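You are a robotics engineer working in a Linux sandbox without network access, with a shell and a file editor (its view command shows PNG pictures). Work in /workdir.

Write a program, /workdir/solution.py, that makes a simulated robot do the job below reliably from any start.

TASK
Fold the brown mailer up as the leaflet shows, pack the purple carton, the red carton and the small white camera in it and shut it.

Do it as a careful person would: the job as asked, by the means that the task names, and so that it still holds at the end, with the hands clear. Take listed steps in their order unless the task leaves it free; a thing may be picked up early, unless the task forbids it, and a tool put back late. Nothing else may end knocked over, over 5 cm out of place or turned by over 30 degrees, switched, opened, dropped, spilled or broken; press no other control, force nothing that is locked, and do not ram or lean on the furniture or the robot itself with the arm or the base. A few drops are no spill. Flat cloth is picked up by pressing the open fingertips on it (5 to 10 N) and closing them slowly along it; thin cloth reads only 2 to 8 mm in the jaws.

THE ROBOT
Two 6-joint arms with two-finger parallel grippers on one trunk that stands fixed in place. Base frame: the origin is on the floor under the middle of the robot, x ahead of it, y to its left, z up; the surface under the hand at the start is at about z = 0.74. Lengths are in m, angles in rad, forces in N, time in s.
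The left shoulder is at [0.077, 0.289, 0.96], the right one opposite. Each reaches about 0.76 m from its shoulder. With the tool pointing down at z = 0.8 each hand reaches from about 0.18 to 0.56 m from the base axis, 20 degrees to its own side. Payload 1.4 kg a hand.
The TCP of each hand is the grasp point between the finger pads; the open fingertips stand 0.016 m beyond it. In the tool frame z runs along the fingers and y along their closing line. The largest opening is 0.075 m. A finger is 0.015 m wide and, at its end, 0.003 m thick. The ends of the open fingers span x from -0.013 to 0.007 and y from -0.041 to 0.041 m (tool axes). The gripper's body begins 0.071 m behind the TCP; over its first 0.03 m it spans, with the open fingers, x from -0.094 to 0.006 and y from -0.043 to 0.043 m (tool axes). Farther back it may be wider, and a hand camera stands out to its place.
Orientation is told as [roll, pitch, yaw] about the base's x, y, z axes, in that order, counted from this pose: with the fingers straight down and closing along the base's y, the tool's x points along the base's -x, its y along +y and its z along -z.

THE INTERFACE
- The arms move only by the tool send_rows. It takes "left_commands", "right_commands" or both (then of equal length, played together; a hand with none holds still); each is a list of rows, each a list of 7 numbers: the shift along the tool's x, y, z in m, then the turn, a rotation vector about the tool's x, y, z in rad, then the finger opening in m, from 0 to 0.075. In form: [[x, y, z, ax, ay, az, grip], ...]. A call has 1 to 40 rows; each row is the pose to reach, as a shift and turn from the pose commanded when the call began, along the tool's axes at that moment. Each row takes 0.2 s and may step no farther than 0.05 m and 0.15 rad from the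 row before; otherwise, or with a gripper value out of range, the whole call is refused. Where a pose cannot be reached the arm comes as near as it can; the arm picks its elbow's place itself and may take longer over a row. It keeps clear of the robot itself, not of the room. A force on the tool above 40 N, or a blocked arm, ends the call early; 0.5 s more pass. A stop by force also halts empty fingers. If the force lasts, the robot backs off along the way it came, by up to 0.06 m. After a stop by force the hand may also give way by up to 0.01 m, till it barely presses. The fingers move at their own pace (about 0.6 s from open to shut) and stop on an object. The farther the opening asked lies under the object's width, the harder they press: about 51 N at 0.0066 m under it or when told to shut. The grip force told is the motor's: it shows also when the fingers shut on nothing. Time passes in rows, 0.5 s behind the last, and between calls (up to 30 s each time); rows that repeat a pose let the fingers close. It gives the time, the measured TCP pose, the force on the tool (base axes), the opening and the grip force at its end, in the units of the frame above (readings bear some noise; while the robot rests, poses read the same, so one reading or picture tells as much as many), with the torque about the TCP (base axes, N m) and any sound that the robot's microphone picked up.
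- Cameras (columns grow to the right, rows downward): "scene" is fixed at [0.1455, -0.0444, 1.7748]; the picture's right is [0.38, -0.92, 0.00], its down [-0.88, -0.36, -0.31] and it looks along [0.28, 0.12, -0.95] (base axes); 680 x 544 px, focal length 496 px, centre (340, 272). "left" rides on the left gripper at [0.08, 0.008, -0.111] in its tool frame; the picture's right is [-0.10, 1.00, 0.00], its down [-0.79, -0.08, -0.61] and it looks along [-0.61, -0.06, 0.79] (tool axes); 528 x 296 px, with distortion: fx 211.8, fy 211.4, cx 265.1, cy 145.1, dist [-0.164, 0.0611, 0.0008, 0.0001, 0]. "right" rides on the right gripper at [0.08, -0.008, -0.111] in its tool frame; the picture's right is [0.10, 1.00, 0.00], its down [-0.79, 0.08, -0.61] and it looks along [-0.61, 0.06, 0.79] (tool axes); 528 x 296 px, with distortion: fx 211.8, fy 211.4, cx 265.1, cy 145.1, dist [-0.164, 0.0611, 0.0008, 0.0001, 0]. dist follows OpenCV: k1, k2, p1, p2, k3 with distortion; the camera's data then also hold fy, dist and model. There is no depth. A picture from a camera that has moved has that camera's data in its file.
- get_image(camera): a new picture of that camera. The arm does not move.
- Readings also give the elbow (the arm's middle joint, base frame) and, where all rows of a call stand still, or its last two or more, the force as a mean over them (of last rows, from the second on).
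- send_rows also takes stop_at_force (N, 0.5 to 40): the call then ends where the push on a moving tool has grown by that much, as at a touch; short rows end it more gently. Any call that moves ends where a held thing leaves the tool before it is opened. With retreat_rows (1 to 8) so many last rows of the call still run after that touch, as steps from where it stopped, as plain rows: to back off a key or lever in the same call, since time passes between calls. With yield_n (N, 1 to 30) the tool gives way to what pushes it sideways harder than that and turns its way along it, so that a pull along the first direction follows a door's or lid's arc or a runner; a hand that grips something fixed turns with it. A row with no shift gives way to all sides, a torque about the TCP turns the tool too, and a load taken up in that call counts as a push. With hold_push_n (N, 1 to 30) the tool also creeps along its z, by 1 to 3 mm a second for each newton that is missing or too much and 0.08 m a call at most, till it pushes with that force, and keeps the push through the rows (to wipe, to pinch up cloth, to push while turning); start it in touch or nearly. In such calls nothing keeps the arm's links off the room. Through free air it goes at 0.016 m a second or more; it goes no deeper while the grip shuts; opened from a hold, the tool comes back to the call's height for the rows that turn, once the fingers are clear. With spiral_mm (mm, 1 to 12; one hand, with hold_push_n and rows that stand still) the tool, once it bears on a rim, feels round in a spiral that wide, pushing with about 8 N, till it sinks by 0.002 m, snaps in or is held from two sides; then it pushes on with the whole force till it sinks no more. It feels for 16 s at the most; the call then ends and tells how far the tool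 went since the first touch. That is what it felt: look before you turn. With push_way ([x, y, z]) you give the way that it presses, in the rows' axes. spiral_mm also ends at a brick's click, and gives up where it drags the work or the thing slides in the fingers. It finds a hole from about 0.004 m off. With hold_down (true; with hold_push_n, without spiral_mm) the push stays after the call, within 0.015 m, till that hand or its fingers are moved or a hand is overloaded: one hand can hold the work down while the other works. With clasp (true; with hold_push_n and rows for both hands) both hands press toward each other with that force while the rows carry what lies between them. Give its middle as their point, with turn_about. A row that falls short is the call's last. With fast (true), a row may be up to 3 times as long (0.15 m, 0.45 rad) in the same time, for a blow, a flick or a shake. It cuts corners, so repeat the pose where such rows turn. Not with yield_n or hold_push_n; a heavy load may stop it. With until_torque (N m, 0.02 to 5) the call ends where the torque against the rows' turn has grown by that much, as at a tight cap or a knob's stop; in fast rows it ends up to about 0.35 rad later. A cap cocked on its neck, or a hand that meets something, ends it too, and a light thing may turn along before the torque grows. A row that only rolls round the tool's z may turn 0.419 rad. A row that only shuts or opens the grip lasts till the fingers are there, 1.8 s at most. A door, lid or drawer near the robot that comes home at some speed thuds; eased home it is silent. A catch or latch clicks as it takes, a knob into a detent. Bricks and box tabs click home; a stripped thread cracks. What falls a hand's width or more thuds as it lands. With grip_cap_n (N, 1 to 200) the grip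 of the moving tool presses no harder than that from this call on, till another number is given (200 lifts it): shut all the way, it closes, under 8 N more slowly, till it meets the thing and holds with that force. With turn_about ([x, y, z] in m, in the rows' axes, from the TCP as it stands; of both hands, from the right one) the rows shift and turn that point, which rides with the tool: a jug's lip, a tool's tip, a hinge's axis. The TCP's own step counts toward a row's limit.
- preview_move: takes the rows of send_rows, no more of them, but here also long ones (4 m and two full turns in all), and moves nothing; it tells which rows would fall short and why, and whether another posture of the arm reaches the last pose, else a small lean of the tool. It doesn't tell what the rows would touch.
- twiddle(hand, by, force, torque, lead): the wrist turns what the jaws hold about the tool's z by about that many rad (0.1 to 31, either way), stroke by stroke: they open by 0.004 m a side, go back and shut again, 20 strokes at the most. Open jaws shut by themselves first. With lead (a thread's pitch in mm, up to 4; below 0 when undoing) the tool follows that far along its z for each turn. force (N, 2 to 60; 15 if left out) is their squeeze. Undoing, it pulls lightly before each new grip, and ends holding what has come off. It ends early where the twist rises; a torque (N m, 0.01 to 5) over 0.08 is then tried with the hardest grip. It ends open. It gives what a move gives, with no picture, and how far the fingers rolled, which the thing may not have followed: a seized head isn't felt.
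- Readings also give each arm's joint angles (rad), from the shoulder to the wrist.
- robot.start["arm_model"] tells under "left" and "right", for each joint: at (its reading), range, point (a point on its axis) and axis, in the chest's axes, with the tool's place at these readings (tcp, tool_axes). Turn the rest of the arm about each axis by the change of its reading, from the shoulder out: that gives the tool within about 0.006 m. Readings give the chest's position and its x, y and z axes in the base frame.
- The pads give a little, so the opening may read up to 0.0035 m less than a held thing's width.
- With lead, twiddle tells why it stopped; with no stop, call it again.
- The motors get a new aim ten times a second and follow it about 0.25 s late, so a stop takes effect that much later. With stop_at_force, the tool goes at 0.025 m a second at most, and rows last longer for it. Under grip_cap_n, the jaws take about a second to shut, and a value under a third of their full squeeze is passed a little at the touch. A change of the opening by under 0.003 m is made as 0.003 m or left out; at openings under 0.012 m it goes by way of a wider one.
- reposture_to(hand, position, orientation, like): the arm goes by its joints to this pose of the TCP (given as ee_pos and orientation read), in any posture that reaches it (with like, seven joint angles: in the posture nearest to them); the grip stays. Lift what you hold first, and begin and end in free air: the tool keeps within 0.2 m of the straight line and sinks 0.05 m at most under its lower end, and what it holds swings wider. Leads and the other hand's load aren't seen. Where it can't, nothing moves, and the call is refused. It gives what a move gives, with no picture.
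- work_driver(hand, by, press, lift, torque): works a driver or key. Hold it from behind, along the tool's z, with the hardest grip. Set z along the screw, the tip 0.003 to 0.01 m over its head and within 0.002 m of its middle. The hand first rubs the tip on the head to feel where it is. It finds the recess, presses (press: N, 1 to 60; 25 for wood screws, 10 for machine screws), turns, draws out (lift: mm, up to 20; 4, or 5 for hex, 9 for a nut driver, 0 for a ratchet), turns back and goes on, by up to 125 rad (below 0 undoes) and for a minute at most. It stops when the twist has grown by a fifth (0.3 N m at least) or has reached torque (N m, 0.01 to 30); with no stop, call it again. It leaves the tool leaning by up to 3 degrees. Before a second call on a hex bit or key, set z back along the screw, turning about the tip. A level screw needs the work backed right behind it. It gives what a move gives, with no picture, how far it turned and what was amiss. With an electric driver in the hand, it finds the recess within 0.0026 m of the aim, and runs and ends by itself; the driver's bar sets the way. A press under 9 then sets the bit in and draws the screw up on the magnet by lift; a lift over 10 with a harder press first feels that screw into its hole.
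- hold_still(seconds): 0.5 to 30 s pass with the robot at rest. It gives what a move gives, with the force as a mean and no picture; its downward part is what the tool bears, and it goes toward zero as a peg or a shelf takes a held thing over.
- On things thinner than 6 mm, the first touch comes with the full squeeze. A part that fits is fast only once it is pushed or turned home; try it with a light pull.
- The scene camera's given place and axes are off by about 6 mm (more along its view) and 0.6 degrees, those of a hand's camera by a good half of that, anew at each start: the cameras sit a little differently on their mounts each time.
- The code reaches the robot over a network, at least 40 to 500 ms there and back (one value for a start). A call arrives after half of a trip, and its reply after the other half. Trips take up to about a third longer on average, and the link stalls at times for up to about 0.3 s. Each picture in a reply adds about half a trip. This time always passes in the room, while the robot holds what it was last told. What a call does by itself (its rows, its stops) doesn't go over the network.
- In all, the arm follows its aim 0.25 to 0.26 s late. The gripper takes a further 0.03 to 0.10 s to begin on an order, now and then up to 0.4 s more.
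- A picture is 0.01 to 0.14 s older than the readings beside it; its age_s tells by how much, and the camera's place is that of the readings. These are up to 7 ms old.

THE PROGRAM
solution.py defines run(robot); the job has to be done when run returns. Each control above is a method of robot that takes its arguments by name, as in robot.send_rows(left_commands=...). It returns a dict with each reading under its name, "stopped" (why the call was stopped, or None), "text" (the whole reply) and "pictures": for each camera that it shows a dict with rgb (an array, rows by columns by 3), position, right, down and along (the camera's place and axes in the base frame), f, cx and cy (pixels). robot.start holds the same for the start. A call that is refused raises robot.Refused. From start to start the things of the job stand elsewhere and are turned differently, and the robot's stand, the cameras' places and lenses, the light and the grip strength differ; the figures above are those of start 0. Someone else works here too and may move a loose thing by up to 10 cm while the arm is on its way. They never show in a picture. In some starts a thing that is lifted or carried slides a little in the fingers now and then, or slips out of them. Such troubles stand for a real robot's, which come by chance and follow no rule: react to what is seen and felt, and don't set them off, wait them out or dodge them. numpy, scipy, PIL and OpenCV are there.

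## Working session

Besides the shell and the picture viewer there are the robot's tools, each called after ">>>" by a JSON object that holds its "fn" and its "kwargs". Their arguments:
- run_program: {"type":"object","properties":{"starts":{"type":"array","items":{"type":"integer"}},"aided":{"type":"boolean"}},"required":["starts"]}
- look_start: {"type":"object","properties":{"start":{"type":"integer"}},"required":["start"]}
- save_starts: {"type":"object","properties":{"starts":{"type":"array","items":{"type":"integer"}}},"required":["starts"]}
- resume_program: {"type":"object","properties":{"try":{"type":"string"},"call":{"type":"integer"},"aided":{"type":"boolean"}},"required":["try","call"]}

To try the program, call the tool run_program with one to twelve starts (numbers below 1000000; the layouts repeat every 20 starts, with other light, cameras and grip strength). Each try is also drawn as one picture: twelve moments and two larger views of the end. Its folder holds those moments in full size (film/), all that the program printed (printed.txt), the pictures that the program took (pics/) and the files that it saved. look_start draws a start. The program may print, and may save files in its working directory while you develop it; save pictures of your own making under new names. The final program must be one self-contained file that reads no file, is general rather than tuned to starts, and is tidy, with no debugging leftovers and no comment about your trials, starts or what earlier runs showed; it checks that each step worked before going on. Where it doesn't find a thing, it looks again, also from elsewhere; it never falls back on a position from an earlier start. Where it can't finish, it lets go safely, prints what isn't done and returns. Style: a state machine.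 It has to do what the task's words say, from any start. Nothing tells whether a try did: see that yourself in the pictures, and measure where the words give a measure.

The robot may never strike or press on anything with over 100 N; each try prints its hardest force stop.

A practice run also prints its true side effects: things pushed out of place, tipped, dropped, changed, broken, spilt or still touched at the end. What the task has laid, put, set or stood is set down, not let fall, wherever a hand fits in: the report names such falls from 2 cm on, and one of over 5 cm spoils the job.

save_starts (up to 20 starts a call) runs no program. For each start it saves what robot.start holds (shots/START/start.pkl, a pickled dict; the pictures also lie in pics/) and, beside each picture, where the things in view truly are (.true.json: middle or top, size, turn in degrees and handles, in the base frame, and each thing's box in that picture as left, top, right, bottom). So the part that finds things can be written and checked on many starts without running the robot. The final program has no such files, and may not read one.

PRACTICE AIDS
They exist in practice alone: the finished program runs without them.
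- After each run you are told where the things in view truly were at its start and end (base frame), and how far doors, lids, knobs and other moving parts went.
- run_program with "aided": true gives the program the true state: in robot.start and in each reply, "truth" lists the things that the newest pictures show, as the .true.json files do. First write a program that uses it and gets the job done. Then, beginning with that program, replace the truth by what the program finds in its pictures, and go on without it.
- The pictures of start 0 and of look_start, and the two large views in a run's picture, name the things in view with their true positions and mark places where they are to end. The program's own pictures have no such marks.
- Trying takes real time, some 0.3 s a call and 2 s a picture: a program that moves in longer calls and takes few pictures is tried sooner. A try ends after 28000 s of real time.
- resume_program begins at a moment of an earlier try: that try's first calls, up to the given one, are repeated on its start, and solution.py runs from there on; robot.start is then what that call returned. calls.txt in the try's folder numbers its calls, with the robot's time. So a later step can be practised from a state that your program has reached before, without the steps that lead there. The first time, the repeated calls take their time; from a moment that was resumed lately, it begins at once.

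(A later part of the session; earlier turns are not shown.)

```bash
cd /workdir && cat src/f_steps.py
```

```text
# ---------------------------------------------------------------- folding

GRIP, LIGHT = 12, 5
PRESS = 22      # N with which one hand holds the mailer down
AHEAD, OUT, UP = np.eye(3)


def resistance(angle, length):
    """Torque in N mm that folds a crease of this length, in mm, to an angle."""
    return 1.4 * length * min(angle + 10, 0.44 * angle + 24) * DEG


def on_panel(name, point, **angles):
    """Where a point of the flat blank is once it is folded, in mm."""
    frames = panel_frames(np.eye(4), {key.replace("_", " "): angle for key, angle in angles.items()})
    return carry(frames[name], np.array([*point, CARD / 2]) * MM) / MM


class Flap:
    """A flap that lies on the table, told for the left side; crease is the point of it next to the working finger."""

    def __init__(self, crease, outward, reach, length, aside):
        self.crease, self.outward = np.array([*crease, 0.0]), outward
        self.reach, self.length, self.aside = reach, length, aside
        self.finger = 1 if outward[1] else -1

    def along(self, angle):
        return self.outward * np.cos(angle * DEG) + UP * np.sin(angle * DEG)

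    def onward(self, angle):
        return self.along(angle + 90)

    def spot(self, angle, radius, crease=None):
        """A point on the flap's outer face."""
        crease = self.crease + UP * CARD / 2 if crease is None else crease
        return crease + self.along(angle) * radius - self.onward(angle) * CARD / 2

    def tilt(self, lead, share=0):
        """The tool's angles with a pad facing the flap; lead tilts the fingertip towards the crease."""
        aside = np.interp(share, (0, 1), self.aside)
        return (aside, lead, 0) if self.finger > 0 else (lead, aside, -90)

    def contact(self, angle, radius, force, crease=None):
        """Way point that bears on the flap: the pad under its edge at first, later the fingertip on its face."""
        share = min(1, angle / 100)
        lead = 10 + 18 * share
        under = self.spot(angle, self.reach, crease) - UP * min(16, 0.013 * self.reach * angle)
        tip = under + np.clip((angle - 45) / 40, 0, 1) * (self.spot(angle, radius, crease) - under)
        slope = min(90 - angle, lead + 22)
        push = self.along(180 - slope) * force / np.sin((slope + angle) * DEG)
        return Way(tip + 2 * UP, self.tilt(lead, min(1, 1.5 * share)), 60 - 38 * share, self.finger, push)


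FRONT_WALL = Flap((-61.5, 55), -AHEAD, 70.5, 200, (12, 30))
BACK_EAR = Flap((90, 99.7), OUT, 56.3, 66, (20, 20))

# The inner fingertip's way while it rolls a side: u, v, z, ahead, lead, opening, inward and downward push.
# It starts close to the top crease, which would otherwise stay straight.
ROLL = np.array([
    (-10, 215, 75, 22, 33, 0, 0.5, -0.5), (-10, 193, 101, 22, 33, 0, 1, -0.3), (-10, 159, 113, 22, 36, 0, 1.3, 0),
    (-10, 125, 106, 22, 38, 12, 1.4, 0), (-10, 103, 92, 22, 38, 24, 2, 0), (-10, 96, 88.6, 22, 38, 24, 5, 2.5),
    (-10, 91, 85, 22, 38, 24, 6, 6), (-10, 86, 78.5, 22, 38, 24, 5, 9), (-8, 57, 77, 22, 16, 50, 2, 4),
    (-4, 57, 60, 25, 14, 50, 1.5, 4), (2, 60, 44, 29, 10, 46, 1.5, 2), (14, 70, 33, 35, 5, 36, 1.5, 0.5), (29, 72, 28, 42, 1, 33, 1.5, 0)])


# Where the holding hand stands: on the flat mailer, between the ears of its side, and clear of the rising back wall.
PIN_FLAT, PIN_EARS, PIN_WALLS = Way((0, 15, 4), (0, 45, 0)), Way((18, 47, 4), (0, 22, 0)), Way((0, 20, 4), (14, 32, -90))


class Folder(Cell):
    def pin(self, hand, way):
        """Hold the mailer's bottom down with the closed fingers; only then does the other hand let go of it."""
        before = self.pinned
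        turn = way.angles[2]
        self.go({hand: [Way((way.tip[0], way.tip[1] + 50, 118), (10, 20, turn * 0.6)), way.up(56), way.up(10)]})
        self.go({hand: [way]}, 0.06)
        self.hold(hand, way._replace(push=-PRESS * UP))
        if before:
            self.unpin(before)

    def hold(self, hand, way):
        self.pinned = (hand, way, self.box)
        self.go({hand: [way]}, 0.06)

    def unpin(self, pinned):
        hand, hold, frame = pinned
        eased = hold._replace(push=(0, 0, 0))
        self.go({hand: [eased, eased.up(25), eased.up(70), Way((-10, 110, 122), (12, 17, 0.6 * hold.angles[2]))]}, frame=frame)

    def work(self, hand, points, speed, brace=0.55, rigid=False, **options):
        """Move one hand while the other, which holds the mailer, pushes back; with a rigid grip it also turns back."""
        holder, hold, frame = self.pinned
        counter = []
        for point in (Way(*point) for point in points):
            push = brace * np.multiply(point.push, (-1, 1, 0))
            twist = rigid * np.cross(np.multiply(point.tip, (1, -1, 1)) - hold.tip, push) * UP
            counter.append(hold._replace(push=hold.push + push, twist=hold.twist + twist))
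        self.go({hand: points, holder: counter}, speed, {hand: self.box, holder: frame}, **options)

    def where(self, hand, finger=0):
        """Where a fingertip is on the mailer, told for the left side in mm."""
        return carry(inverse(self.box) @ hand.pose, [0, hand.sign * finger * hand.width / 2, 0.016]) / MM * [1, hand.sign, 1]

    def towing(self):
        """Where both hands' fingertips stand to draw the mailer over the table."""
        return Way((np.clip(440 - self.box[0, 3] / MM, -30, 45), 138, 4), (0, 20, 0))

    def slide(self, target):
        """Draw the flat mailer over the table to a pose."""
        touch = self.towing()._replace(push=-10 * UP)
        self.go({hand: [self.towing().up(12)] for hand in self.both})
        self.go({hand: [self.towing(), touch] for hand in self.both}, 0.06)

        def fingertips():
            return np.array([carry(hand.pose, [0, 0, 0.016]) for hand in self.both])

        held = carry(inverse(self.box), fingertips())
        for _ in range(3):
            misses = carry(target, held) - fingertips()
            if np.linalg.norm(misses[:, :2], axis=1).max() < 0.004:
                break
            drags = [4.6 * miss / max(np.linalg.norm(miss), 0.008) @ target[:3, :3] * (1, hand.sign, 0)
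                     for hand, miss in zip(self.both, misses)]
            for frame in (self.box, target):
                self.go({hand: [touch._replace(push=touch.push + drag)] for hand, drag in zip(self.both, drags)}, 0.08, frame)
            (left, right), (from_left, from_right) = fingertips(), held
            yaw = np.arctan2(*(left - right)[1::-1]) - np.arctan2(*(from_left - from_right)[1::-1])
            self.box = on_table(*((left + right) / 2 - rot_z(yaw) @ held.mean(axis=0))[:2], yaw)
        eased = [Way(self.where(hand), touch.angles) for hand in self.both]
        self.go({hand: [way._replace(push=touch.push), way, way.up(60)] for hand, way in zip(self.both, eased)}, 0.12)

    def side_flap(self, hand):
        """The inner wall of a flat side. The hand stands between the robot's shelf and what is beside the lid, and leans back from that."""
        x = carry(self.box, (0, 0.255 * hand.sign, 0))[0] / MM
        return Flap((np.clip(366 - x, -10, 25), 181.5), OUT, 68.5, 116, (24, 24))

    def abut(self, hand, flap, span, force):
        """Slide a pad over the table up to a flat flap's edge."""
        edge = flap.spot(0, flap.reach) + 2.5 * UP
        landing = Way(edge + 9 * flap.outward, flap.tilt(7), span, flap.finger)
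        self.go({hand: [landing.up(40), landing.up(10)]})
        self.work(hand, [landing, landing._replace(push=-3 * UP)], 0.06)
        abutting = landing._replace(tip=edge, push=-3 * UP - force * flap.outward)
        self.work(hand, [abutting], 0.03)
        self.trace(hand, ['edge'], abutting, 0)
        return landing, abutting

    def flick(self, hand, flap):
        """Raise a small flat flap by the friction of a pad on its edge."""
        landing, abutting = self.abut(hand, flap, 50, 5)
        lifted = abutting._replace(tip=flap.spot(34, flap.reach) + 2 * UP, push=-4 * flap.along(24))
        self.work(hand, [lifted], 0.2)
        self.trace(hand, ['lifted'], lifted, 0)
        self.go({hand: [landing.up(36)]})

    def prise(self, hand, flap):
        """Raise a flat flap: one finger stands at its crease, the other grips its edge and is rocked up."""
        span, shut = 75, 50
        pivot = flap.spot(0, flap.reach + 7 - span) + (CARD + 1.5) * UP

        def rocked(lead, press=0, grip=None):
            return Way(pivot, flap.tilt(lead), span if grip is None else span - 6, -flap.finger, -press * UP, grip)

        outside = Way(flap.spot(0, flap.reach + 7) + 2 * UP, flap.tilt(7), span, flap.finger)
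        self.go({hand: [outside.up(40), outside.up(10)]})
        self.go({hand: [outside, outside._replace(push=-12 * UP)]}, 0.06)
        table = self.where(hand, flap.finger)[2]
        self.go({hand: [outside.up(4), rocked(-3).up(3), rocked(-3), rocked(-3, 18)]}, 0.06)
        touch = (self.where(hand, -flap.finger)[2] - table) / span / DEG + 0.4
        held = 0
        for _ in range(4):
            self.go({hand: [rocked(touch, 18)]}, 0.03)
            self.go({hand: [rocked(touch, 18)._replace(grip=shut)] + [rocked(touch - 1, 18)._replace(grip=shut)]}, grip_cap_n=12)
            width = hand.width / MM
            print('touch %.1f' % touch, self.tip(hand, flap.finger), self.tip(hand, -flap.finger), width, self.news())
            if width < shut + 3:
                touch += 1.2
                self.go({hand: [rocked(-6)._replace(grip=shut).up(3), rocked(-6).up(5), rocked(-3), rocked(-3, 18)]})
                continue
            rock = -22 - 7 * held
            self.go({hand: [rocked(rock, 18, shut)]})
            held += hand.width / MM > shut + 3
            print('  rocked', self.tip(hand, flap.finger), self.tip(hand, -flap.finger), hand.width, self.news())
            free = [rocked(rock, 0, shut).up(1), rocked(rock).up(5), rocked(-8).up(6)]
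            if held == 2:
                break
            pivot = pivot - flap.outward * np.clip(flap.reach - 1.5 - width, -3, 6)
            self.go({hand: free + [rocked(-4).up(3)]})
            self.go({hand: [rocked(-3), rocked(-3, 18)]}, 0.06)
        self.go({hand: [rocked(-29, 0, shut).up(1), rocked(-29).up(6), rocked(-20).up(16), rocked(0).up(45)]})
        return held > 0

    def get_under(self, hand, flap):
        outside = Way(flap.spot(0, flap.reach + 9), flap.tilt(9), 60, flap.finger)
        self.go({hand: [outside.up(45), outside.up(12)]})
        self.go({hand: [outside.up(2)]}, 0.04)

    def drive(self, hand, way, steps, speed=0.08, **options):
        """Follow way(step, extra force), which gives a way point and its direction; the extra force makes up for lag."""
        extra = 0
        for first in range(0, len(steps), 2):
            points, directions = zip(*(way(step, extra) for step in steps[first:first + 2]))
            self.work(hand, points, speed, **options)
            lag = (points[-1].tip - self.where(hand, points[-1].finger)) @ directions[-1]
            extra = np.clip(extra + 0.15 * np.clip(lag, -10, 15), -2, 5)
            self.trace(hand, steps[first:first + 2], points[-1], extra)
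        return lag

    def turn_over(self, hand, flap, last, force):
        """Fold a raised flap over to an angle, from which it springs back to about a right angle."""
        radius = flap.reach - 14

        def way(angle, extra):
            return flap.contact(angle, radius, resistance(angle, flap.length) / (radius + 4) + extra), flap.onward(angle)

        self.get_under(hand, flap)
        self.drive(hand, way, np.linspace(12, last, round(last / 28) * 2))
        self.work(hand, [flap.contact(last, radius, force)], 0.08, rest=12)
        self.note("over*")
        clear = flap.contact(70, radius, 0)
        self.work(hand, [flap.contact(angle, radius, 0) for angle in np.linspace(last, 70, 5)[1:]]
                  + [clear._replace(tip=clear.tip + 8 * flap.outward + 40 * UP)], 0.14)

    def fold_front_ear(self, hand, last):
        """Pinch a front ear from above and turn it right round, so that it springs back to about a right angle."""
        first, wall = self.angles.get(hand.side + " front ear", 0), self.angles["front"]

        def hold(angle, opening, wall):
            return Way(on_panel("left front ear", (-110, 139), front=wall, left_front_ear=angle), (6, 0, min(most, 90 - angle)), opening)

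        for most in (64, 58, 52, 46, 40):
            if all(self.reaches(hand, hold(first, 0, wall).up(height)) for height in (0, 60)):
                break
        astride = hold(first, 36 + (64 - most) / 2, wall)
        self.go({hand: [astride.up(60), astride.up(10)]})
        self.settle(hand, astride)
        gripped = max(first, 84 - most)
        self.pinch(hand, hold(gripped, 0, wall + 3), 20)
        self.trace(hand, ['grip'], hold(gripped, 0, wall + 3), 0)
        self.work(hand, [hold(angle, 0, 85) for angle in np.linspace(gripped, last, 8)[1:]], 0.2, rest=10)
        self.note("ear*")
        self.work(hand, [hold(angle, 0, 85) for angle in (130, 100)] + [hold(88, 24, 85), hold(88, 24, 85).up(55)], 0.2)

    def raise_back_wall(self, hand):
        """Pull the back wall up by its ear, and stay there to hold it. The ear ends turned out, clear of the front one."""

        def hold(angle, extra=0.0, opening=0):
            splay = np.interp(angle, (86, 96, 97), (0, 5, 15))
            point = on_panel("left back ear", (114, 143), back=angle, left_back_ear=90 - splay)
            onward = np.cross(point - (61.5, point[1], CARD / 2), OUT)
            force = (resistance(angle, 200) + 100) / np.linalg.norm(onward) * (angle > 0) + extra
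            slip = np.clip(angle - 45, 0, 50) / 50 * np.array([4, 0, -8])      # the ear pivots above the fingertips
            ahead = np.interp(angle, (0, 90), (12, 34))
            angles = (ahead * np.cos(splay * DEG), ahead * np.sin(splay * DEG), -splay)
            return Way(point + slip, angles, opening, 0, force * unit(onward)), unit(onward)

        self.go({hand: [hold(0, 0, 36)[0].up(70), hold(0, 0, 36)[0].up(14)]})
        self.settle(hand, hold(0, 0, 36)[0].up(-1))
        self.pinch(hand, hold(0)[0].up(-1), GRIP)
        self.trace(hand, ['gripped'], hold(0)[0], 0)
        self.drive(hand, hold, (8, 20, 35, 50, 65, 78, 86, 92))
        for extra in range(5):
            self.work(hand, [hold(96, extra)[0]], 0.08, rest=1)
            self.trace(hand, [96], hold(96)[0], extra)
            if self.where(hand)[0] < 12:
                break
        held = hold(97)[0]._replace(push=(1, 0, -12))
        self.work(hand, [held], 0.1, 0, rest=3)
        self.trace(hand, ['pressed'], held, 0)
        self.pinch(hand, held, 200)
        return held

    def clamp_ears(self, hand):
        """Pinch both ears of one side at once and draw them down, which sets the front wall upright.

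        Jaws that stand askew kink the front ear, so that a light grip takes hold of that one.
        """

        def at(u, z, push=0, opening=0, skew=5):
            return Way((u, 99.7 - (70 - u) * np.tan(skew * DEG), z), (22, 0, skew), opening, 0, (0.3 * push, 0, -push))

        across = at(-5, 26, opening=36)
        self.go({hand: [across.up(90), across.up(12)]})
        self.settle(hand, across)
        self.pinch(hand, across._replace(opening=0), LIGHT)
        self.trace(hand, ['across'], across, 0)
        for way in (at(-1, 19, 6), at(3, 12, 11), at(4, 9, 13)):
            self.work(hand, [way], 0.05, 0, rest=1)
            self.trace(hand, ['down'], way, 0)
        self.pinch(hand, way, 200)
        self.trace(hand, ['hard'], way, 0)
        return at(2, 9, skew=3)._replace(push=(1.5, -1.5, -17))

    def leave_ear(self, hand, held):
        """Let go of the back ear, and turn it in again on the way out."""
        here = Way(self.where(hand), held.angles, 16)
        self.go({hand: [here, here._replace(tip=(24, 108, 54))]}, 0.1)
        self.go({hand: [((26, 82, 52), (30, 0, 10), 16, 0, (0, -1, 0))] * 2 + [((26, 96, 56), (30, 0, 0), 30), ((10, 98, 105), (30, 0, 0), 30)]}, 0.1)

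    def lift_side(self, hand):
        """Raise a side flap by its edge till it stays up, and come round to its outer face."""
        flap = self.side_flap(hand)
        u = flap.crease[0]

        def lift(angle, extra):
            outer = np.interp(angle, (10, 25, 50, 105), (0, 6, 16, 60))
            crease = np.array([u, 103.5, CARD / 2]) + 71 * flap.along(outer) + 7 * flap.along(outer + (angle - outer) / 3)
            return flap.contact(angle, 60, 0.5 + angle / 100 + extra, crease), flap.onward(angle)

        self.get_under(hand, flap)
        self.drive(hand, lift, np.linspace(12, 105, 8))
        self.work(hand, [lift(angle, -1)[0] for angle in (80, 55)] + [((u, 245, z), (22, 15, 0), 45, 1) for z in (80, 112)], 0.14, grip_cap_n=200)
        self.work(hand, [((u, 243, 112), (22, 22, 0), opening) for opening in (20, 0)] + [((u, 240, 72), (22, 30, 0), 0)], 0.14)

    def roll_side(self, hand):
        """Roll a raised side flap over the ears: the inner fingertip folds, the outer one backs the outer wall."""

        def way(step, extra=0.0):
            u, v, z, ahead, lead, opening, inward, down = (np.interp(step, range(len(ROLL)), column) for column in ROLL.T)
            push = -inward * OUT - down * UP
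            return Way((u, v, z), (ahead, lead, 0), opening, -1, push + extra * unit(push)), unit(push)

        self.work(hand, [way(step)[0] for step in range(4)], 0.08)
        for higher in (0, 4, 8):
            self.work(hand, [way(step)[0].up(higher) for step in (4, 4.5, 5)], 0.05)
            self.trace(hand, [5], way(5)[0], higher)
            if self.where(hand, -1)[1] < ROLL[5, 1] + 4:
                break
            self.work(hand, [way(3.5)[0]], 0.08)
        if self.drive(hand, way, np.arange(5.5, len(ROLL) - 0.9, 0.5), 0.05) > 15:
            raise Trouble(f"the {hand.side} side wall does not roll over")

    def lock_side(self, hand):
        """Press on a rolled side with the palm and ease its tabs over the slots till they drop in."""

        def pressing(force, opening, lead=0):
            return Way((30, 104.8 - opening / 2, 22), (42, lead, 0), opening, 0, (0, 0, -force), twist=(0, -62 * force, 0))

        clicks = self.arms.clicks
        for force, roll in ((21, 12), (24, 13), (27, 14)):
            self.go({hand: [pressing(0, 15, 1), pressing(force, 15, 1)]}, 0.05, rest=4)
            self.trace(hand, ['pressed'], pressing(force, 15), 0)
            self.go({hand: [pressing(force, 12, lead) for lead in (0, -7, -roll, -roll, 1)]}, 0.013)
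            self.trace(hand, ['swept'], pressing(force, 15), 0)
            self.go({hand: [pressing(30, 15, 2)]}, 0.02, rest=12)
            self.trace(hand, ['home'], pressing(force, 15), 0)
            if self.arms.clicks > clicks:
                return pressing(17, 10)._replace(grip=0)
        raise Trouble(f"the tabs of the {hand.side} side do not click in")

    def let_go(self, hand, angles):
        """Open the jaws that hold a wall and draw them out upward."""
        here = Way(self.where(hand), angles, 26)
        self.go({hand: [here._replace(opening=hand.width / MM, grip=0)]}, 0.1)
        self.go({hand: [here, here._replace(tip=(0, 98, 105), angles=(24, 0, 0))]}, 0.12, grip_cap_n=200)
```

```bash
cd /workdir && cat src/a_base.py src/b_arms.py src/c_model.py src/e_cell.py
```

```text
import re
from collections import Counter
from itertools import product
from typing import NamedTuple, Sequence

import cv2
import numpy as np
from scipy.ndimage import map_coordinates
from scipy.optimize import least_squares
from scipy.spatial.transform import Rotation

DEG = np.pi / 180
MM = 0.001
TABLE = 0.74
SIDES = {"left": 1, "right": -1}
DOWN = np.diag([-1.0, 1.0, -1.0])       # tool axes with the fingers straight down
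JOINTS = [0, 1, 3, 4, 5, 6]             # the readings list a dummy joint at index 2


class Trouble(Exception):
    """A step did not work out."""


class Slipped(Trouble):
    """What a hand carried has left its fingers."""


# ---------------------------------------------------------------- geometry

def rot(vector):
    return cv2.Rodrigues(np.asarray(vector, float))[0]


def rotvec(matrix):
    return Rotation.from_matrix(matrix).as_rotvec()


def rot_z(angle):
    return rot([0, 0, angle])


def unit(vector):
    vector = np.asarray(vector, float)
    return vector / np.linalg.norm(vector)


def pose(position=(0, 0, 0), axes=np.eye(3)):
    matrix = np.eye(4)
    matrix[:3, :3], matrix[:3, 3] = axes, position
    return matrix


def nudge(six):
    """The pose made of a shift and a rotation vector."""
    return pose(six[:3], rot(six[3:]))


def gap(a, b):
    """Shift and turn from pose a to pose b, in a's axes."""
    return np.r_[a[:3, :3].T @ (b[:3, 3] - a[:3, 3]), rotvec(a[:3, :3].T @ b[:3, :3])]


def inverse(a):
    return pose(-a[:3, :3].T @ a[:3, 3], a[:3, :3].T)


def carry(a, points):
    return np.asarray(points, float) @ a[:3, :3].T + a[:3, 3]


def read_pose(reply, side):
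    axes = Rotation.from_euler("xyz", reply[side + "_orientation"]).as_matrix() @ DOWN
    return pose(reply[side + "_ee_pos"], axes)


class Chain:
    """Kinematics of one arm."""

    def __init__(self, model, chest):
        self.at = np.array(model["at"])[JOINTS]
        self.range = np.array(model["range"])[JOINTS]
        self.points = np.array(model["point"])[JOINTS] + chest
        self.axes = np.array([unit(model["axis"][j]) for j in JOINTS])
        u, _, v = np.linalg.svd(np.array(model["tool_axes"]).T)
        self.tool = pose(np.array(model["tcp"]) + chest, u @ v)

    def links(self, q):
        frame, frames = np.eye(4), []
        for point, axis, angle in zip(self.points, self.axes, q - self.at):
            turn = rot(axis * angle)
            frame = frame @ pose(point - turn @ point, turn)
            frames.append(frame)
        return np.array(frames)

    def forward(self, q):
        return self.links(q)[-1] @ self.tool

    def jacobian(self, q):
        frames = self.links(q)
        tool = frames[-1] @ self.tool
        axes = np.einsum("nij,nj->ni", frames[:, :3, :3], self.axes)
        points = np.einsum("nij,nj->ni", frames[:, :3, :3], self.points) + frames[:, :3, 3]
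        return tool, np.vstack([np.cross(axes, tool[:3, 3] - points).T, axes.T])

    def solve(self, target, q):
        """Joint angles for a tool pose, found from q on; None if there are none."""
        q = np.array(q, float)
        for _ in range(60):
            tool, jac = self.jacobian(q)
            error = np.r_[target[:3, 3] - tool[:3, 3], tool[:3, :3] @ gap(tool, target)[3:]]
            if np.linalg.norm(error) < 1e-4:
                return q
            step = np.linalg.solve(jac.T @ jac + 1e-5 * np.eye(6), jac.T @ error)
            q += step * min(1, 0.4 / np.abs(step).max())
        return None

    def margin(self, q):
        return np.minimum(q - self.range[:, 0], self.range[:, 1] - q).min()


# ---------------------------------------------------------------- arms

FRICTION = np.array([0.005, 0.014, 0.010, 0.008, 0.008, 0.009])     # a motor trails its command by this
PLAY = np.array([0.0026, 0.0005, 0.0007, 0.0019, 0.0024, 0.0017])   # and the joint its motor by this
STIFFNESS = np.array([80, 80, 80, 10, 10, 10]) / 1.1                # of the joints, in N m per rad
CAMERA_ARM = np.array([*product((72, 102), (-20, 20), (-136, -106)), *product((0, 25, 50), (-12, 12), (-140, -125))]) * MM


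def off_shelf(tool):
    """How far a hand's camera is from the shelf that the arms stand on."""
    x, _, z = carry(tool, CAMERA_ARM).T
    return np.hypot(np.maximum(x - 0.17, 0), np.maximum(z - 0.855, 0)).min()


class Step(NamedTuple):
    """One row of a move."""

    command: np.ndarray
    aim: np.ndarray
    heading: np.ndarray
    grip: float
    push: np.ndarray
    leg: int            # the way point that it leads to


class Hand:
    """One arm, with what is known of the errors in its readings and of its friction."""

    def __init__(self, side, start):
        self.side, self.sign = side, SIDES[side]
        self.chain = Chain(start["arm_model"][side], np.array([0, 0, 0.96]))
        self.offset = np.zeros(6)       # true joint angles less their readings
        self.mount = np.zeros(6)        # error of the camera's given place
        self.heading = np.zeros(6)      # the way each joint last moved
        self.trim = np.zeros(6)         # what is added to the command of joints that have stuck short
        self.grip = 0.075
        self.push = np.zeros(6)         # the force and torque that the tool is told to exert
        self.read(start)
        self.command, self.aim = self.told, self.joints

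    def read(self, reply):
        self.told = read_pose(reply, self.side)
        self.joints = np.array(reply[self.side + "_joint angles"])[JOINTS]
        self.force = np.array(reply[self.side + "_ft_force"])
        self.width = reply[self.side + "_grip_width"]

    def restart(self):
        """The command is now where the hand stands."""
        self.command, self.aim, self.heading, self.push = self.told, self.joints, np.zeros(6), np.zeros(6)

    def bend(self, joints, heading):
        """What play, and the hand's weight on the wrist, add to the motors' angles."""
        frames = self.chain.links(joints)
        weight_at = 0.55 * carry(frames[4], self.chain.points[5]) + 0.45 * carry(frames[5] @ self.chain.tool, [-0.03, 0, -0.1])
        lever = weight_at - carry(frames[3], self.chain.points[3])
        torque = np.cross(lever, [0, 0, -15.0]) @ frames[3, :3, :3] @ self.chain.axes[3]
        return np.array([0, 0, 0, 0.011 * torque, 0, 0]) - PLAY * heading

    def true(self, joints, heading):
        return self.chain.forward(joints + self.bend(joints, heading) + self.offset)

    @property
    def pose(self):
        return self.true(self.joints, self.heading)

    @property
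    def goal(self):
        return self.true(self.aim, self.heading)

    def reaches(self, target):
        q = self.chain.solve(target, self.aim)
        return q is not None and self.chain.margin(q - self.offset) > 0.08 and q[2] > 0.48      # the elbow is not yet straight

    def plan(self, targets):
        """Joint aims and commands for way points; a command leads its aim by the friction and the push."""
        heading, steps = self.heading, []
        before = self.aim + self.bend(self.aim, heading) + self.offset
        for target, opening, push, leg in targets:
            q = self.chain.solve(target, before)
            if q is None or self.chain.margin(q - self.offset) < 0.04:
                raise Trouble(f"the {self.side} hand cannot reach {target[:3, 3].round(3)}")
            heading = np.clip(heading + (q - before) / 0.002, -1, 1)
            aim, before = q - self.offset - self.bend(q, heading), q
            give = self.chain.jacobian(q)[1].T @ push / STIFFNESS
            for share in np.linspace(1, 0, 21):
                command = self.chain.forward(aim + FRICTION * heading + self.trim + share * give)
                if off_shelf(command) > 0.003:
                    break
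            steps.append(Step(command, aim, heading, opening, push, leg))
        return steps


class Arms:
    """Moves the hands along true poses in the base frame."""

    def __init__(self, robot):
        self.robot = robot
        self.hands = {side: Hand(side, robot.start) for side in SIDES}
        self.reply = robot.start
        self.clicks = 0

    def take(self, reply):
        self.reply = reply
        self.clicks += str(reply.get("heard")).count("click")
        for hand in self.hands.values():
            hand.read(reply)
        return reply

    def anchor(self, hand, command=None):
        """Make the commanded pose a known one: the one given, or else where the hand stands."""
        if command is None:
            hand.restart()
        else:
            hand.command = command
        angles = Rotation.from_matrix(hand.command[:3, :3] @ DOWN).as_euler("xyz")
        try:
            self.take(self.robot.reposture_to(hand=hand.side, position=hand.command[:3, 3].tolist(), orientation=angles.tolist(),
                                              like=np.insert(hand.joints, 2, 0).tolist()))
        except self.robot.Refused as e:
            self.log('STOP', 'anchor refused', str(e)[:100])
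            hand.restart()

    @staticmethod
    def rows(paths, speed):
        """For each hand, the true pose, opening, push and way point number of every row."""
        last = {hand: (hand.goal, hand.grip, hand.push) for hand in paths}
        rows = {hand: [] for hand in paths}
        for leg in range(max(len(path) for path in paths.values())):
            ends = {hand: path[min(leg, len(path) - 1)] for hand, path in paths.items()}
            spans = {hand: gap(last[hand][0], ends[hand][0]) for hand in paths}
            count = max(max(np.linalg.norm(span[:3]) / (0.2 * speed), np.linalg.norm(span[3:]) / min(0.13, 1.5 * speed))
                        for span in spans.values())
            count = max(count, *(np.linalg.norm(ends[hand][2] - last[hand][2]) / 4 for hand in paths))
            count = max(1, int(np.ceil(count - 0.02)))
            for hand, span in spans.items():
                (start, opening, push), end = last[hand], ends[hand]
                rows[hand] += [(start @ nudge(span * f), opening + f * (end[1] - opening), push + f * (end[2] - push), leg)
                               for f in np.arange(1, count + 1) / count]
            last = ends
        return rows

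    def move(self, paths, speed=0.2, rest=0, carrying=False, **options):
        """paths: hand -> list of (pose, opening, push). A move that is stopped is taken up again, unless that recurs."""
        bumps = 0
        for _ in range(5):
            pressing = {hand: [(hand.goal, hand.grip, hand.push)] for hand in self.hands.values() if hand.push.any()}
            plans = self.within_limits({hand: hand.plan(rows) for hand, rows in self.rows(paths, speed).items()})
            stopped, leg = self.play({hand: plan + plan[-1:] * rest for hand, plan in plans.items()}, options)
            if not stopped:
                return
            if "left the tool" not in stopped:      # card that gives way in the jaws is taken for a loss
                bumps += 1
            elif carrying:
                raise Slipped("a thing has slipped out of the fingers")
            if bumps > 1:
                break
            paths = {**pressing, **{hand: path[min(leg, len(path) - 1):] for hand, path in paths.items()}}
        raise Trouble(f"a move was {stopped}")

    def play(self, plans, options):
        """Send the rows. Returns why they were stopped, if they were, and on the way to which way point."""
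        for first in range(0, len(next(iter(plans.values()))), 40):
            parts = {hand: plan[first:first + 40] for hand, plan in plans.items()}
            commands = {hand.side + "_commands": [[*gap(hand.command, step.command).tolist(), float(np.clip(step.grip, 0, 0.075))]
                                                  for step in part] for hand, part in parts.items()}
            reply = self.take(self.robot.send_rows(**commands, **options))
            short = next((f"cut short at {reply[key]}" for key in reply if "out of reach" in key), None)
            stopped = reply["stopped"] or short
            row = re.search(r"row (\d+)", stopped or "")
            for hand, part in parts.items():
                done = [Step(hand.command, hand.aim, hand.heading, hand.grip, hand.push, part[0].leg), *part]
                index = min(int(row[1]), len(part)) if row else len(part)
                hand.command, hand.aim, hand.heading, hand.grip, hand.push, _ = done[index - (stopped is short is not None)]
            if reply["stopped"]:
                for hand in self.hands.values():
                    self.anchor(hand)
            elif short:
                for hand in plans:
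                    self.anchor(hand, hand.command)
            if stopped:
                self.log("STOP", stopped[:110])
                return stopped, done[index].leg
        return None, None

    def log(self, *words):
        pass

    def settle(self, hand, target):
        """Bring a hand in free air to a pose, opening and push more closely than the joints' friction lets one move."""
        self.move({hand: [target]}, 0.06)
        for _ in range(3):
            miss = np.linalg.norm(gap(hand.pose, target[0])[:3])
            self.log('settle', round(miss / MM, 1))
            if miss < 0.002:
                break
            short = hand.aim - hand.joints
            hand.aim, hand.trim = hand.joints, np.where(short * hand.heading > 0, hand.trim + short, 0)
            self.move({hand: [target]}, 0.06)
        hand.trim = np.zeros(6)

    def look(self, camera):
        return View(self.robot.get_image(camera=camera)["pictures"][camera], self.hands.get(camera))

    @staticmethod
    def within_limits(plans):
        """Split the rows that step farther than a row may."""
        result = {hand: [] for hand in plans}
        before = {hand: hand.command for hand in plans}
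        for steps in zip(*plans.values()):
            spans = [gap(before[hand], step.command) for hand, step in zip(plans, steps)]
            count = 1 + int(max(max(np.linalg.norm(s[:3]) / 0.049, np.linalg.norm(s[3:]) / 0.148) for s in spans))
            for hand, step, span in zip(plans, steps, spans):
                result[hand] += [step._replace(command=before[hand] @ nudge(span * (i + 1) / count)) for i in range(count)]
                before[hand] = step.command
        return result


# ---------------------------------------------------------------- the mailer

CARD = 2.6      # thickness; the mailer's measures are in mm


def corner(centre, radius, first, last):
    return [(centre[0] + radius * np.cos(a), centre[1] + radius * np.sin(a)) for a in np.radians(np.linspace(first, last, 5))]


def cut_panels():
    """The flat blank: u runs towards the lid, v to the left.

    Each panel has its parent, a point and the axis of its crease, and an outline that starts with the crease.
    """
    panels = {
        "base": (None, (0, 0), (0, 0), [(-61.5, -103.5), (61.5, -103.5), (61.5, 103.5), (-61.5, 103.5)]),
        "front": ("base", (-61.5, 0), (0, 1),
                  [(-61.5, -99.7), (-61.5, 99.7), (-132, 99.7), *corner((-132, 0), 10, 90, -90), (-132, -99.7)]),
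        "back": ("base", (61.5, 0), (0, -1), [(61.5, 99.7), (61.5, -99.7), (132.5, -99.7), (132.5, 99.7)]),
        "lid": ("back", (132.5, 0), (0, -1), [(132.5, 92), (132.5, -92), (252, -92), (252, 92)]),
        "tuck": ("lid", (252, 0), (0, -1),
                 [(252, 88), (252, -88), *corner((297, -68), 20, -90, 0), *corner((297, 68), 20, 0, 90)]),
    }
    for side, sign in SIDES.items():
        for name, parent, crease, outline in [
            ("front ear", "front", 99.7, [(-130.5, 99.7), (-64.5, 99.7), (-64.5, 156), (-116, 156), (-130.5, 130)]),
            ("back ear", "back", 99.7, [(64.5, 99.7), (130.5, 99.7), (130.5, 130), (116, 156), (64.5, 156)]),
            ("outer", "base", 103.5, [(-61.5, 103.5), (61.5, 103.5), (61.5, 174.5), (-61.5, 174.5)]),
            ("top", side + " outer", 174.5, [(-58, 174.5), (58, 174.5), (58, 181.5), (-58, 181.5)]),
            ("inner", side + " top", 181.5, [(-58, 181.5), (58, 181.5), (56, 250), (-56, 250)]),
            ("wing", "lid", 92, [(134, 92), (245, 92), (225, 153), (187, 153), (168, 143), (152, 128), (140, 111)]),
        ]:
            outline = [(u, sign * v) for u, v in outline]
            if sign < 0:
                outline = outline[1::-1] + outline[:1:-1]
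            panels[f"{side} {name}"] = (parent, (0, sign * crease), (sign, 0), outline)
    return {name: (parent, np.array([*point, CARD / 2]) * MM, np.array([*axis, 0.0]), np.array(outline) * MM)
            for name, (parent, point, axis, outline) in panels.items()}


PANELS = cut_panels()


def panel_frames(base, angles):
    """For each panel, the pose that takes it from its place in the flat blank to the base frame."""
    frames = {"base": base}
    for name, (parent, point, axis, _) in PANELS.items():
        if parent:
            turn = rot(axis * angles.get(name, 0.0) * DEG)
            frames[name] = frames[parent] @ pose(point - turn @ point, turn)
    return frames


def on_table(x, y, yaw):
    return pose([x, y, TABLE], rot_z(yaw))


# ---------------------------------------------------------------- the work place

def tool_axes(sign, ahead, inward, yaw, pitch=0):
    """Fingers turned by yaw about the vertical, tilted to point ahead and inward, then pitched on; mirrored if sign is -1."""
    return rot([0, -pitch * DEG, 0]) @ rot(np.array([-sign * inward, -ahead, 0]) * DEG) @ rot_z(sign * yaw * DEG) @ DOWN


class Way(NamedTuple):
    """A way point, told for the left side in mm, degrees and N."""

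    tip: Sequence                   # the middle between the fingertips, or the end of one finger's pad
    angles: Sequence                # ahead, inward, yaw and, if given, pitch
    opening: float = 0
    finger: int = 0                 # 1 or -1: which finger the tip is
    push: Sequence = (0, 0, 0)
    grip: float = None              # the opening asked for, where the jaws are to squeeze
    twist: Sequence = (0, 0, 0)     # torque about the tip, in N mm

    def up(self, height):
        return self._replace(tip=np.add(self.tip, (0, 0, height)))

    def back(self, length):
        return self._replace(tip=self.tip - tool_axes(1, *self.angles)[:, 2] * length)

    def within(self, frame, sign):
        """Tool pose, opening and wrench in the base frame."""
        axes = tool_axes(sign, *self.angles)
        lever = axes @ [0, sign * self.finger * self.opening / 2, 16] * MM
        point, force, twist = np.array([self.tip, self.push, self.twist], float) * [1, sign, 1]
        wrench = np.array([force, np.cross(lever, force) + sign * twist * MM]) @ frame[:3, :3].T
        return frame @ pose(point * MM - lever, axes), (self.opening if self.grip is None else self.grip) * MM, wrench.ravel()


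def stance(frame, sign, *way):
    return Way(*way).within(frame, sign)


ROOM = on_table(0, 0, 0)
LOOK = Way((-55, 150, 135), (4, 12, 0), 75)
FROM_SIDE, FROM_ABOVE, FROM_FRONT = Way((-15, 150, 125), (0, 25, -80), 75), Way((0, 170, 135), (10, 15, 0), 75), Way((-70, 10, 190), (36, 0, 0))
OVERVIEWS = [Way((330, 130, 200), (0, 0, 0), 75), Way((400, 150, 200), (15, 5, 0), 75), Way((300, 220, 200), (0, 10, -30), 75)]
SURVEY = [Way(tip, angles, 75) for tip, angles in [
    ((-20, 130, 150), (0, 0, 0)), ((40, 130, 65), (0, 20, -70)), ((40, 120, 75), (0, 42, -70)),
    ((0, 130, 70), (11, 4, 40)), ((-40, 110, 90), (13, 15, -20))]] + [LOOK]


class Cell:
    """The robot, the mailer and what is known of them."""

    def __init__(self, robot):
        self.arms = Arms(robot)
        self.left, self.right = self.arms.hands["left"], self.arms.hands["right"]
        self.both = (self.left, self.right)
        self.box = self.pinned = None
        self.angles = {}

    def sight(self):
        """Each hand's sighting of the flat blank, if it has one: its view, the camera's place over the blank and how sure that is."""
        sightings = []
        for hand in self.both:
            view = self.arms.look(hand.side)
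            place, spread, count = fit_to_blank(view, self.box) if self.box is not None else (None, None, 0)
            if count < 150:
                anew = fit_to_blank(view, search_blank(view)[0])
                place, spread, count = anew if anew[2] > 1.1 * count else (place, spread, count)
            self.log('sight', hand.side, count)
            if count > 90:
                sightings.append((view, place, spread))
        return sightings

    def see(self, hand, *panels, also=()):
        """Bring the mailer's pose and the angles of these panels up to date. Returns how far, in mm, it had moved."""
        before, pictures = self.box, []
        for number, way in enumerate([LOOK, *also, FROM_ABOVE, FROM_SIDE]):
            self.go({hand: [way]})
            pictures.append(Evidence(self.arms.look(hand.side)))
            box, angles, quality = fit_mailer(pictures, self.box, self.angles, panels, 12)
            if quality < 0.19 or apart(box, self.box) > 20:
                box, angles, quality = max((box, angles, quality), fit_mailer(pictures, self.box, self.angles, panels, 108), key=lambda fit: fit[2])
            self.log('fit', number, round(quality, 2), apart(box, before))
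            if quality > 0.15:
                if number >= len(also):
                    break
                self.box = box
        else:
            raise Trouble("the mailer cannot be made out")
        moved = apart(before, box)
        self.box, self.angles = before @ nudge(gap(before, box) * np.clip(moved / 6, 0.5, 1)), angles
        if number:
            self.go({hand: [LOOK]})
        return moved

    def log(self, *words):
        pass

    def go(self, ways, speed=0.2, frame=None, **options):
        """Move hands along way points: tuples of stance()'s arguments, each told for the hand's own side."""
        frame = self.box if frame is None else frame
        frames = frame if isinstance(frame, dict) else dict.fromkeys(ways, frame)
        paths = {hand: [stance(frames[hand], hand.sign, *point) for point in points] for hand, points in ways.items()}
        self.arms.move(paths, speed, **options)

    def settle(self, hand, way, frame=None):
        self.arms.settle(hand, way.within(self.box if frame is None else frame, hand.sign))

    def pinch(self, hand, way, force, frame=None):
        """Shut the jaws at a way point with this force, and wait till they stand still."""
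        for _ in range(4):
            before = hand.width
            self.go({hand: [way]}, 0.06, frame, grip_cap_n=force, rest=1)
            if hand.width < 0.004 or before - hand.width < 0.001:
                break

    def reaches(self, hand, way):
        return hand.reaches(way.within(self.box, hand.sign)[0])

    def note(self, tag):
        pass
```

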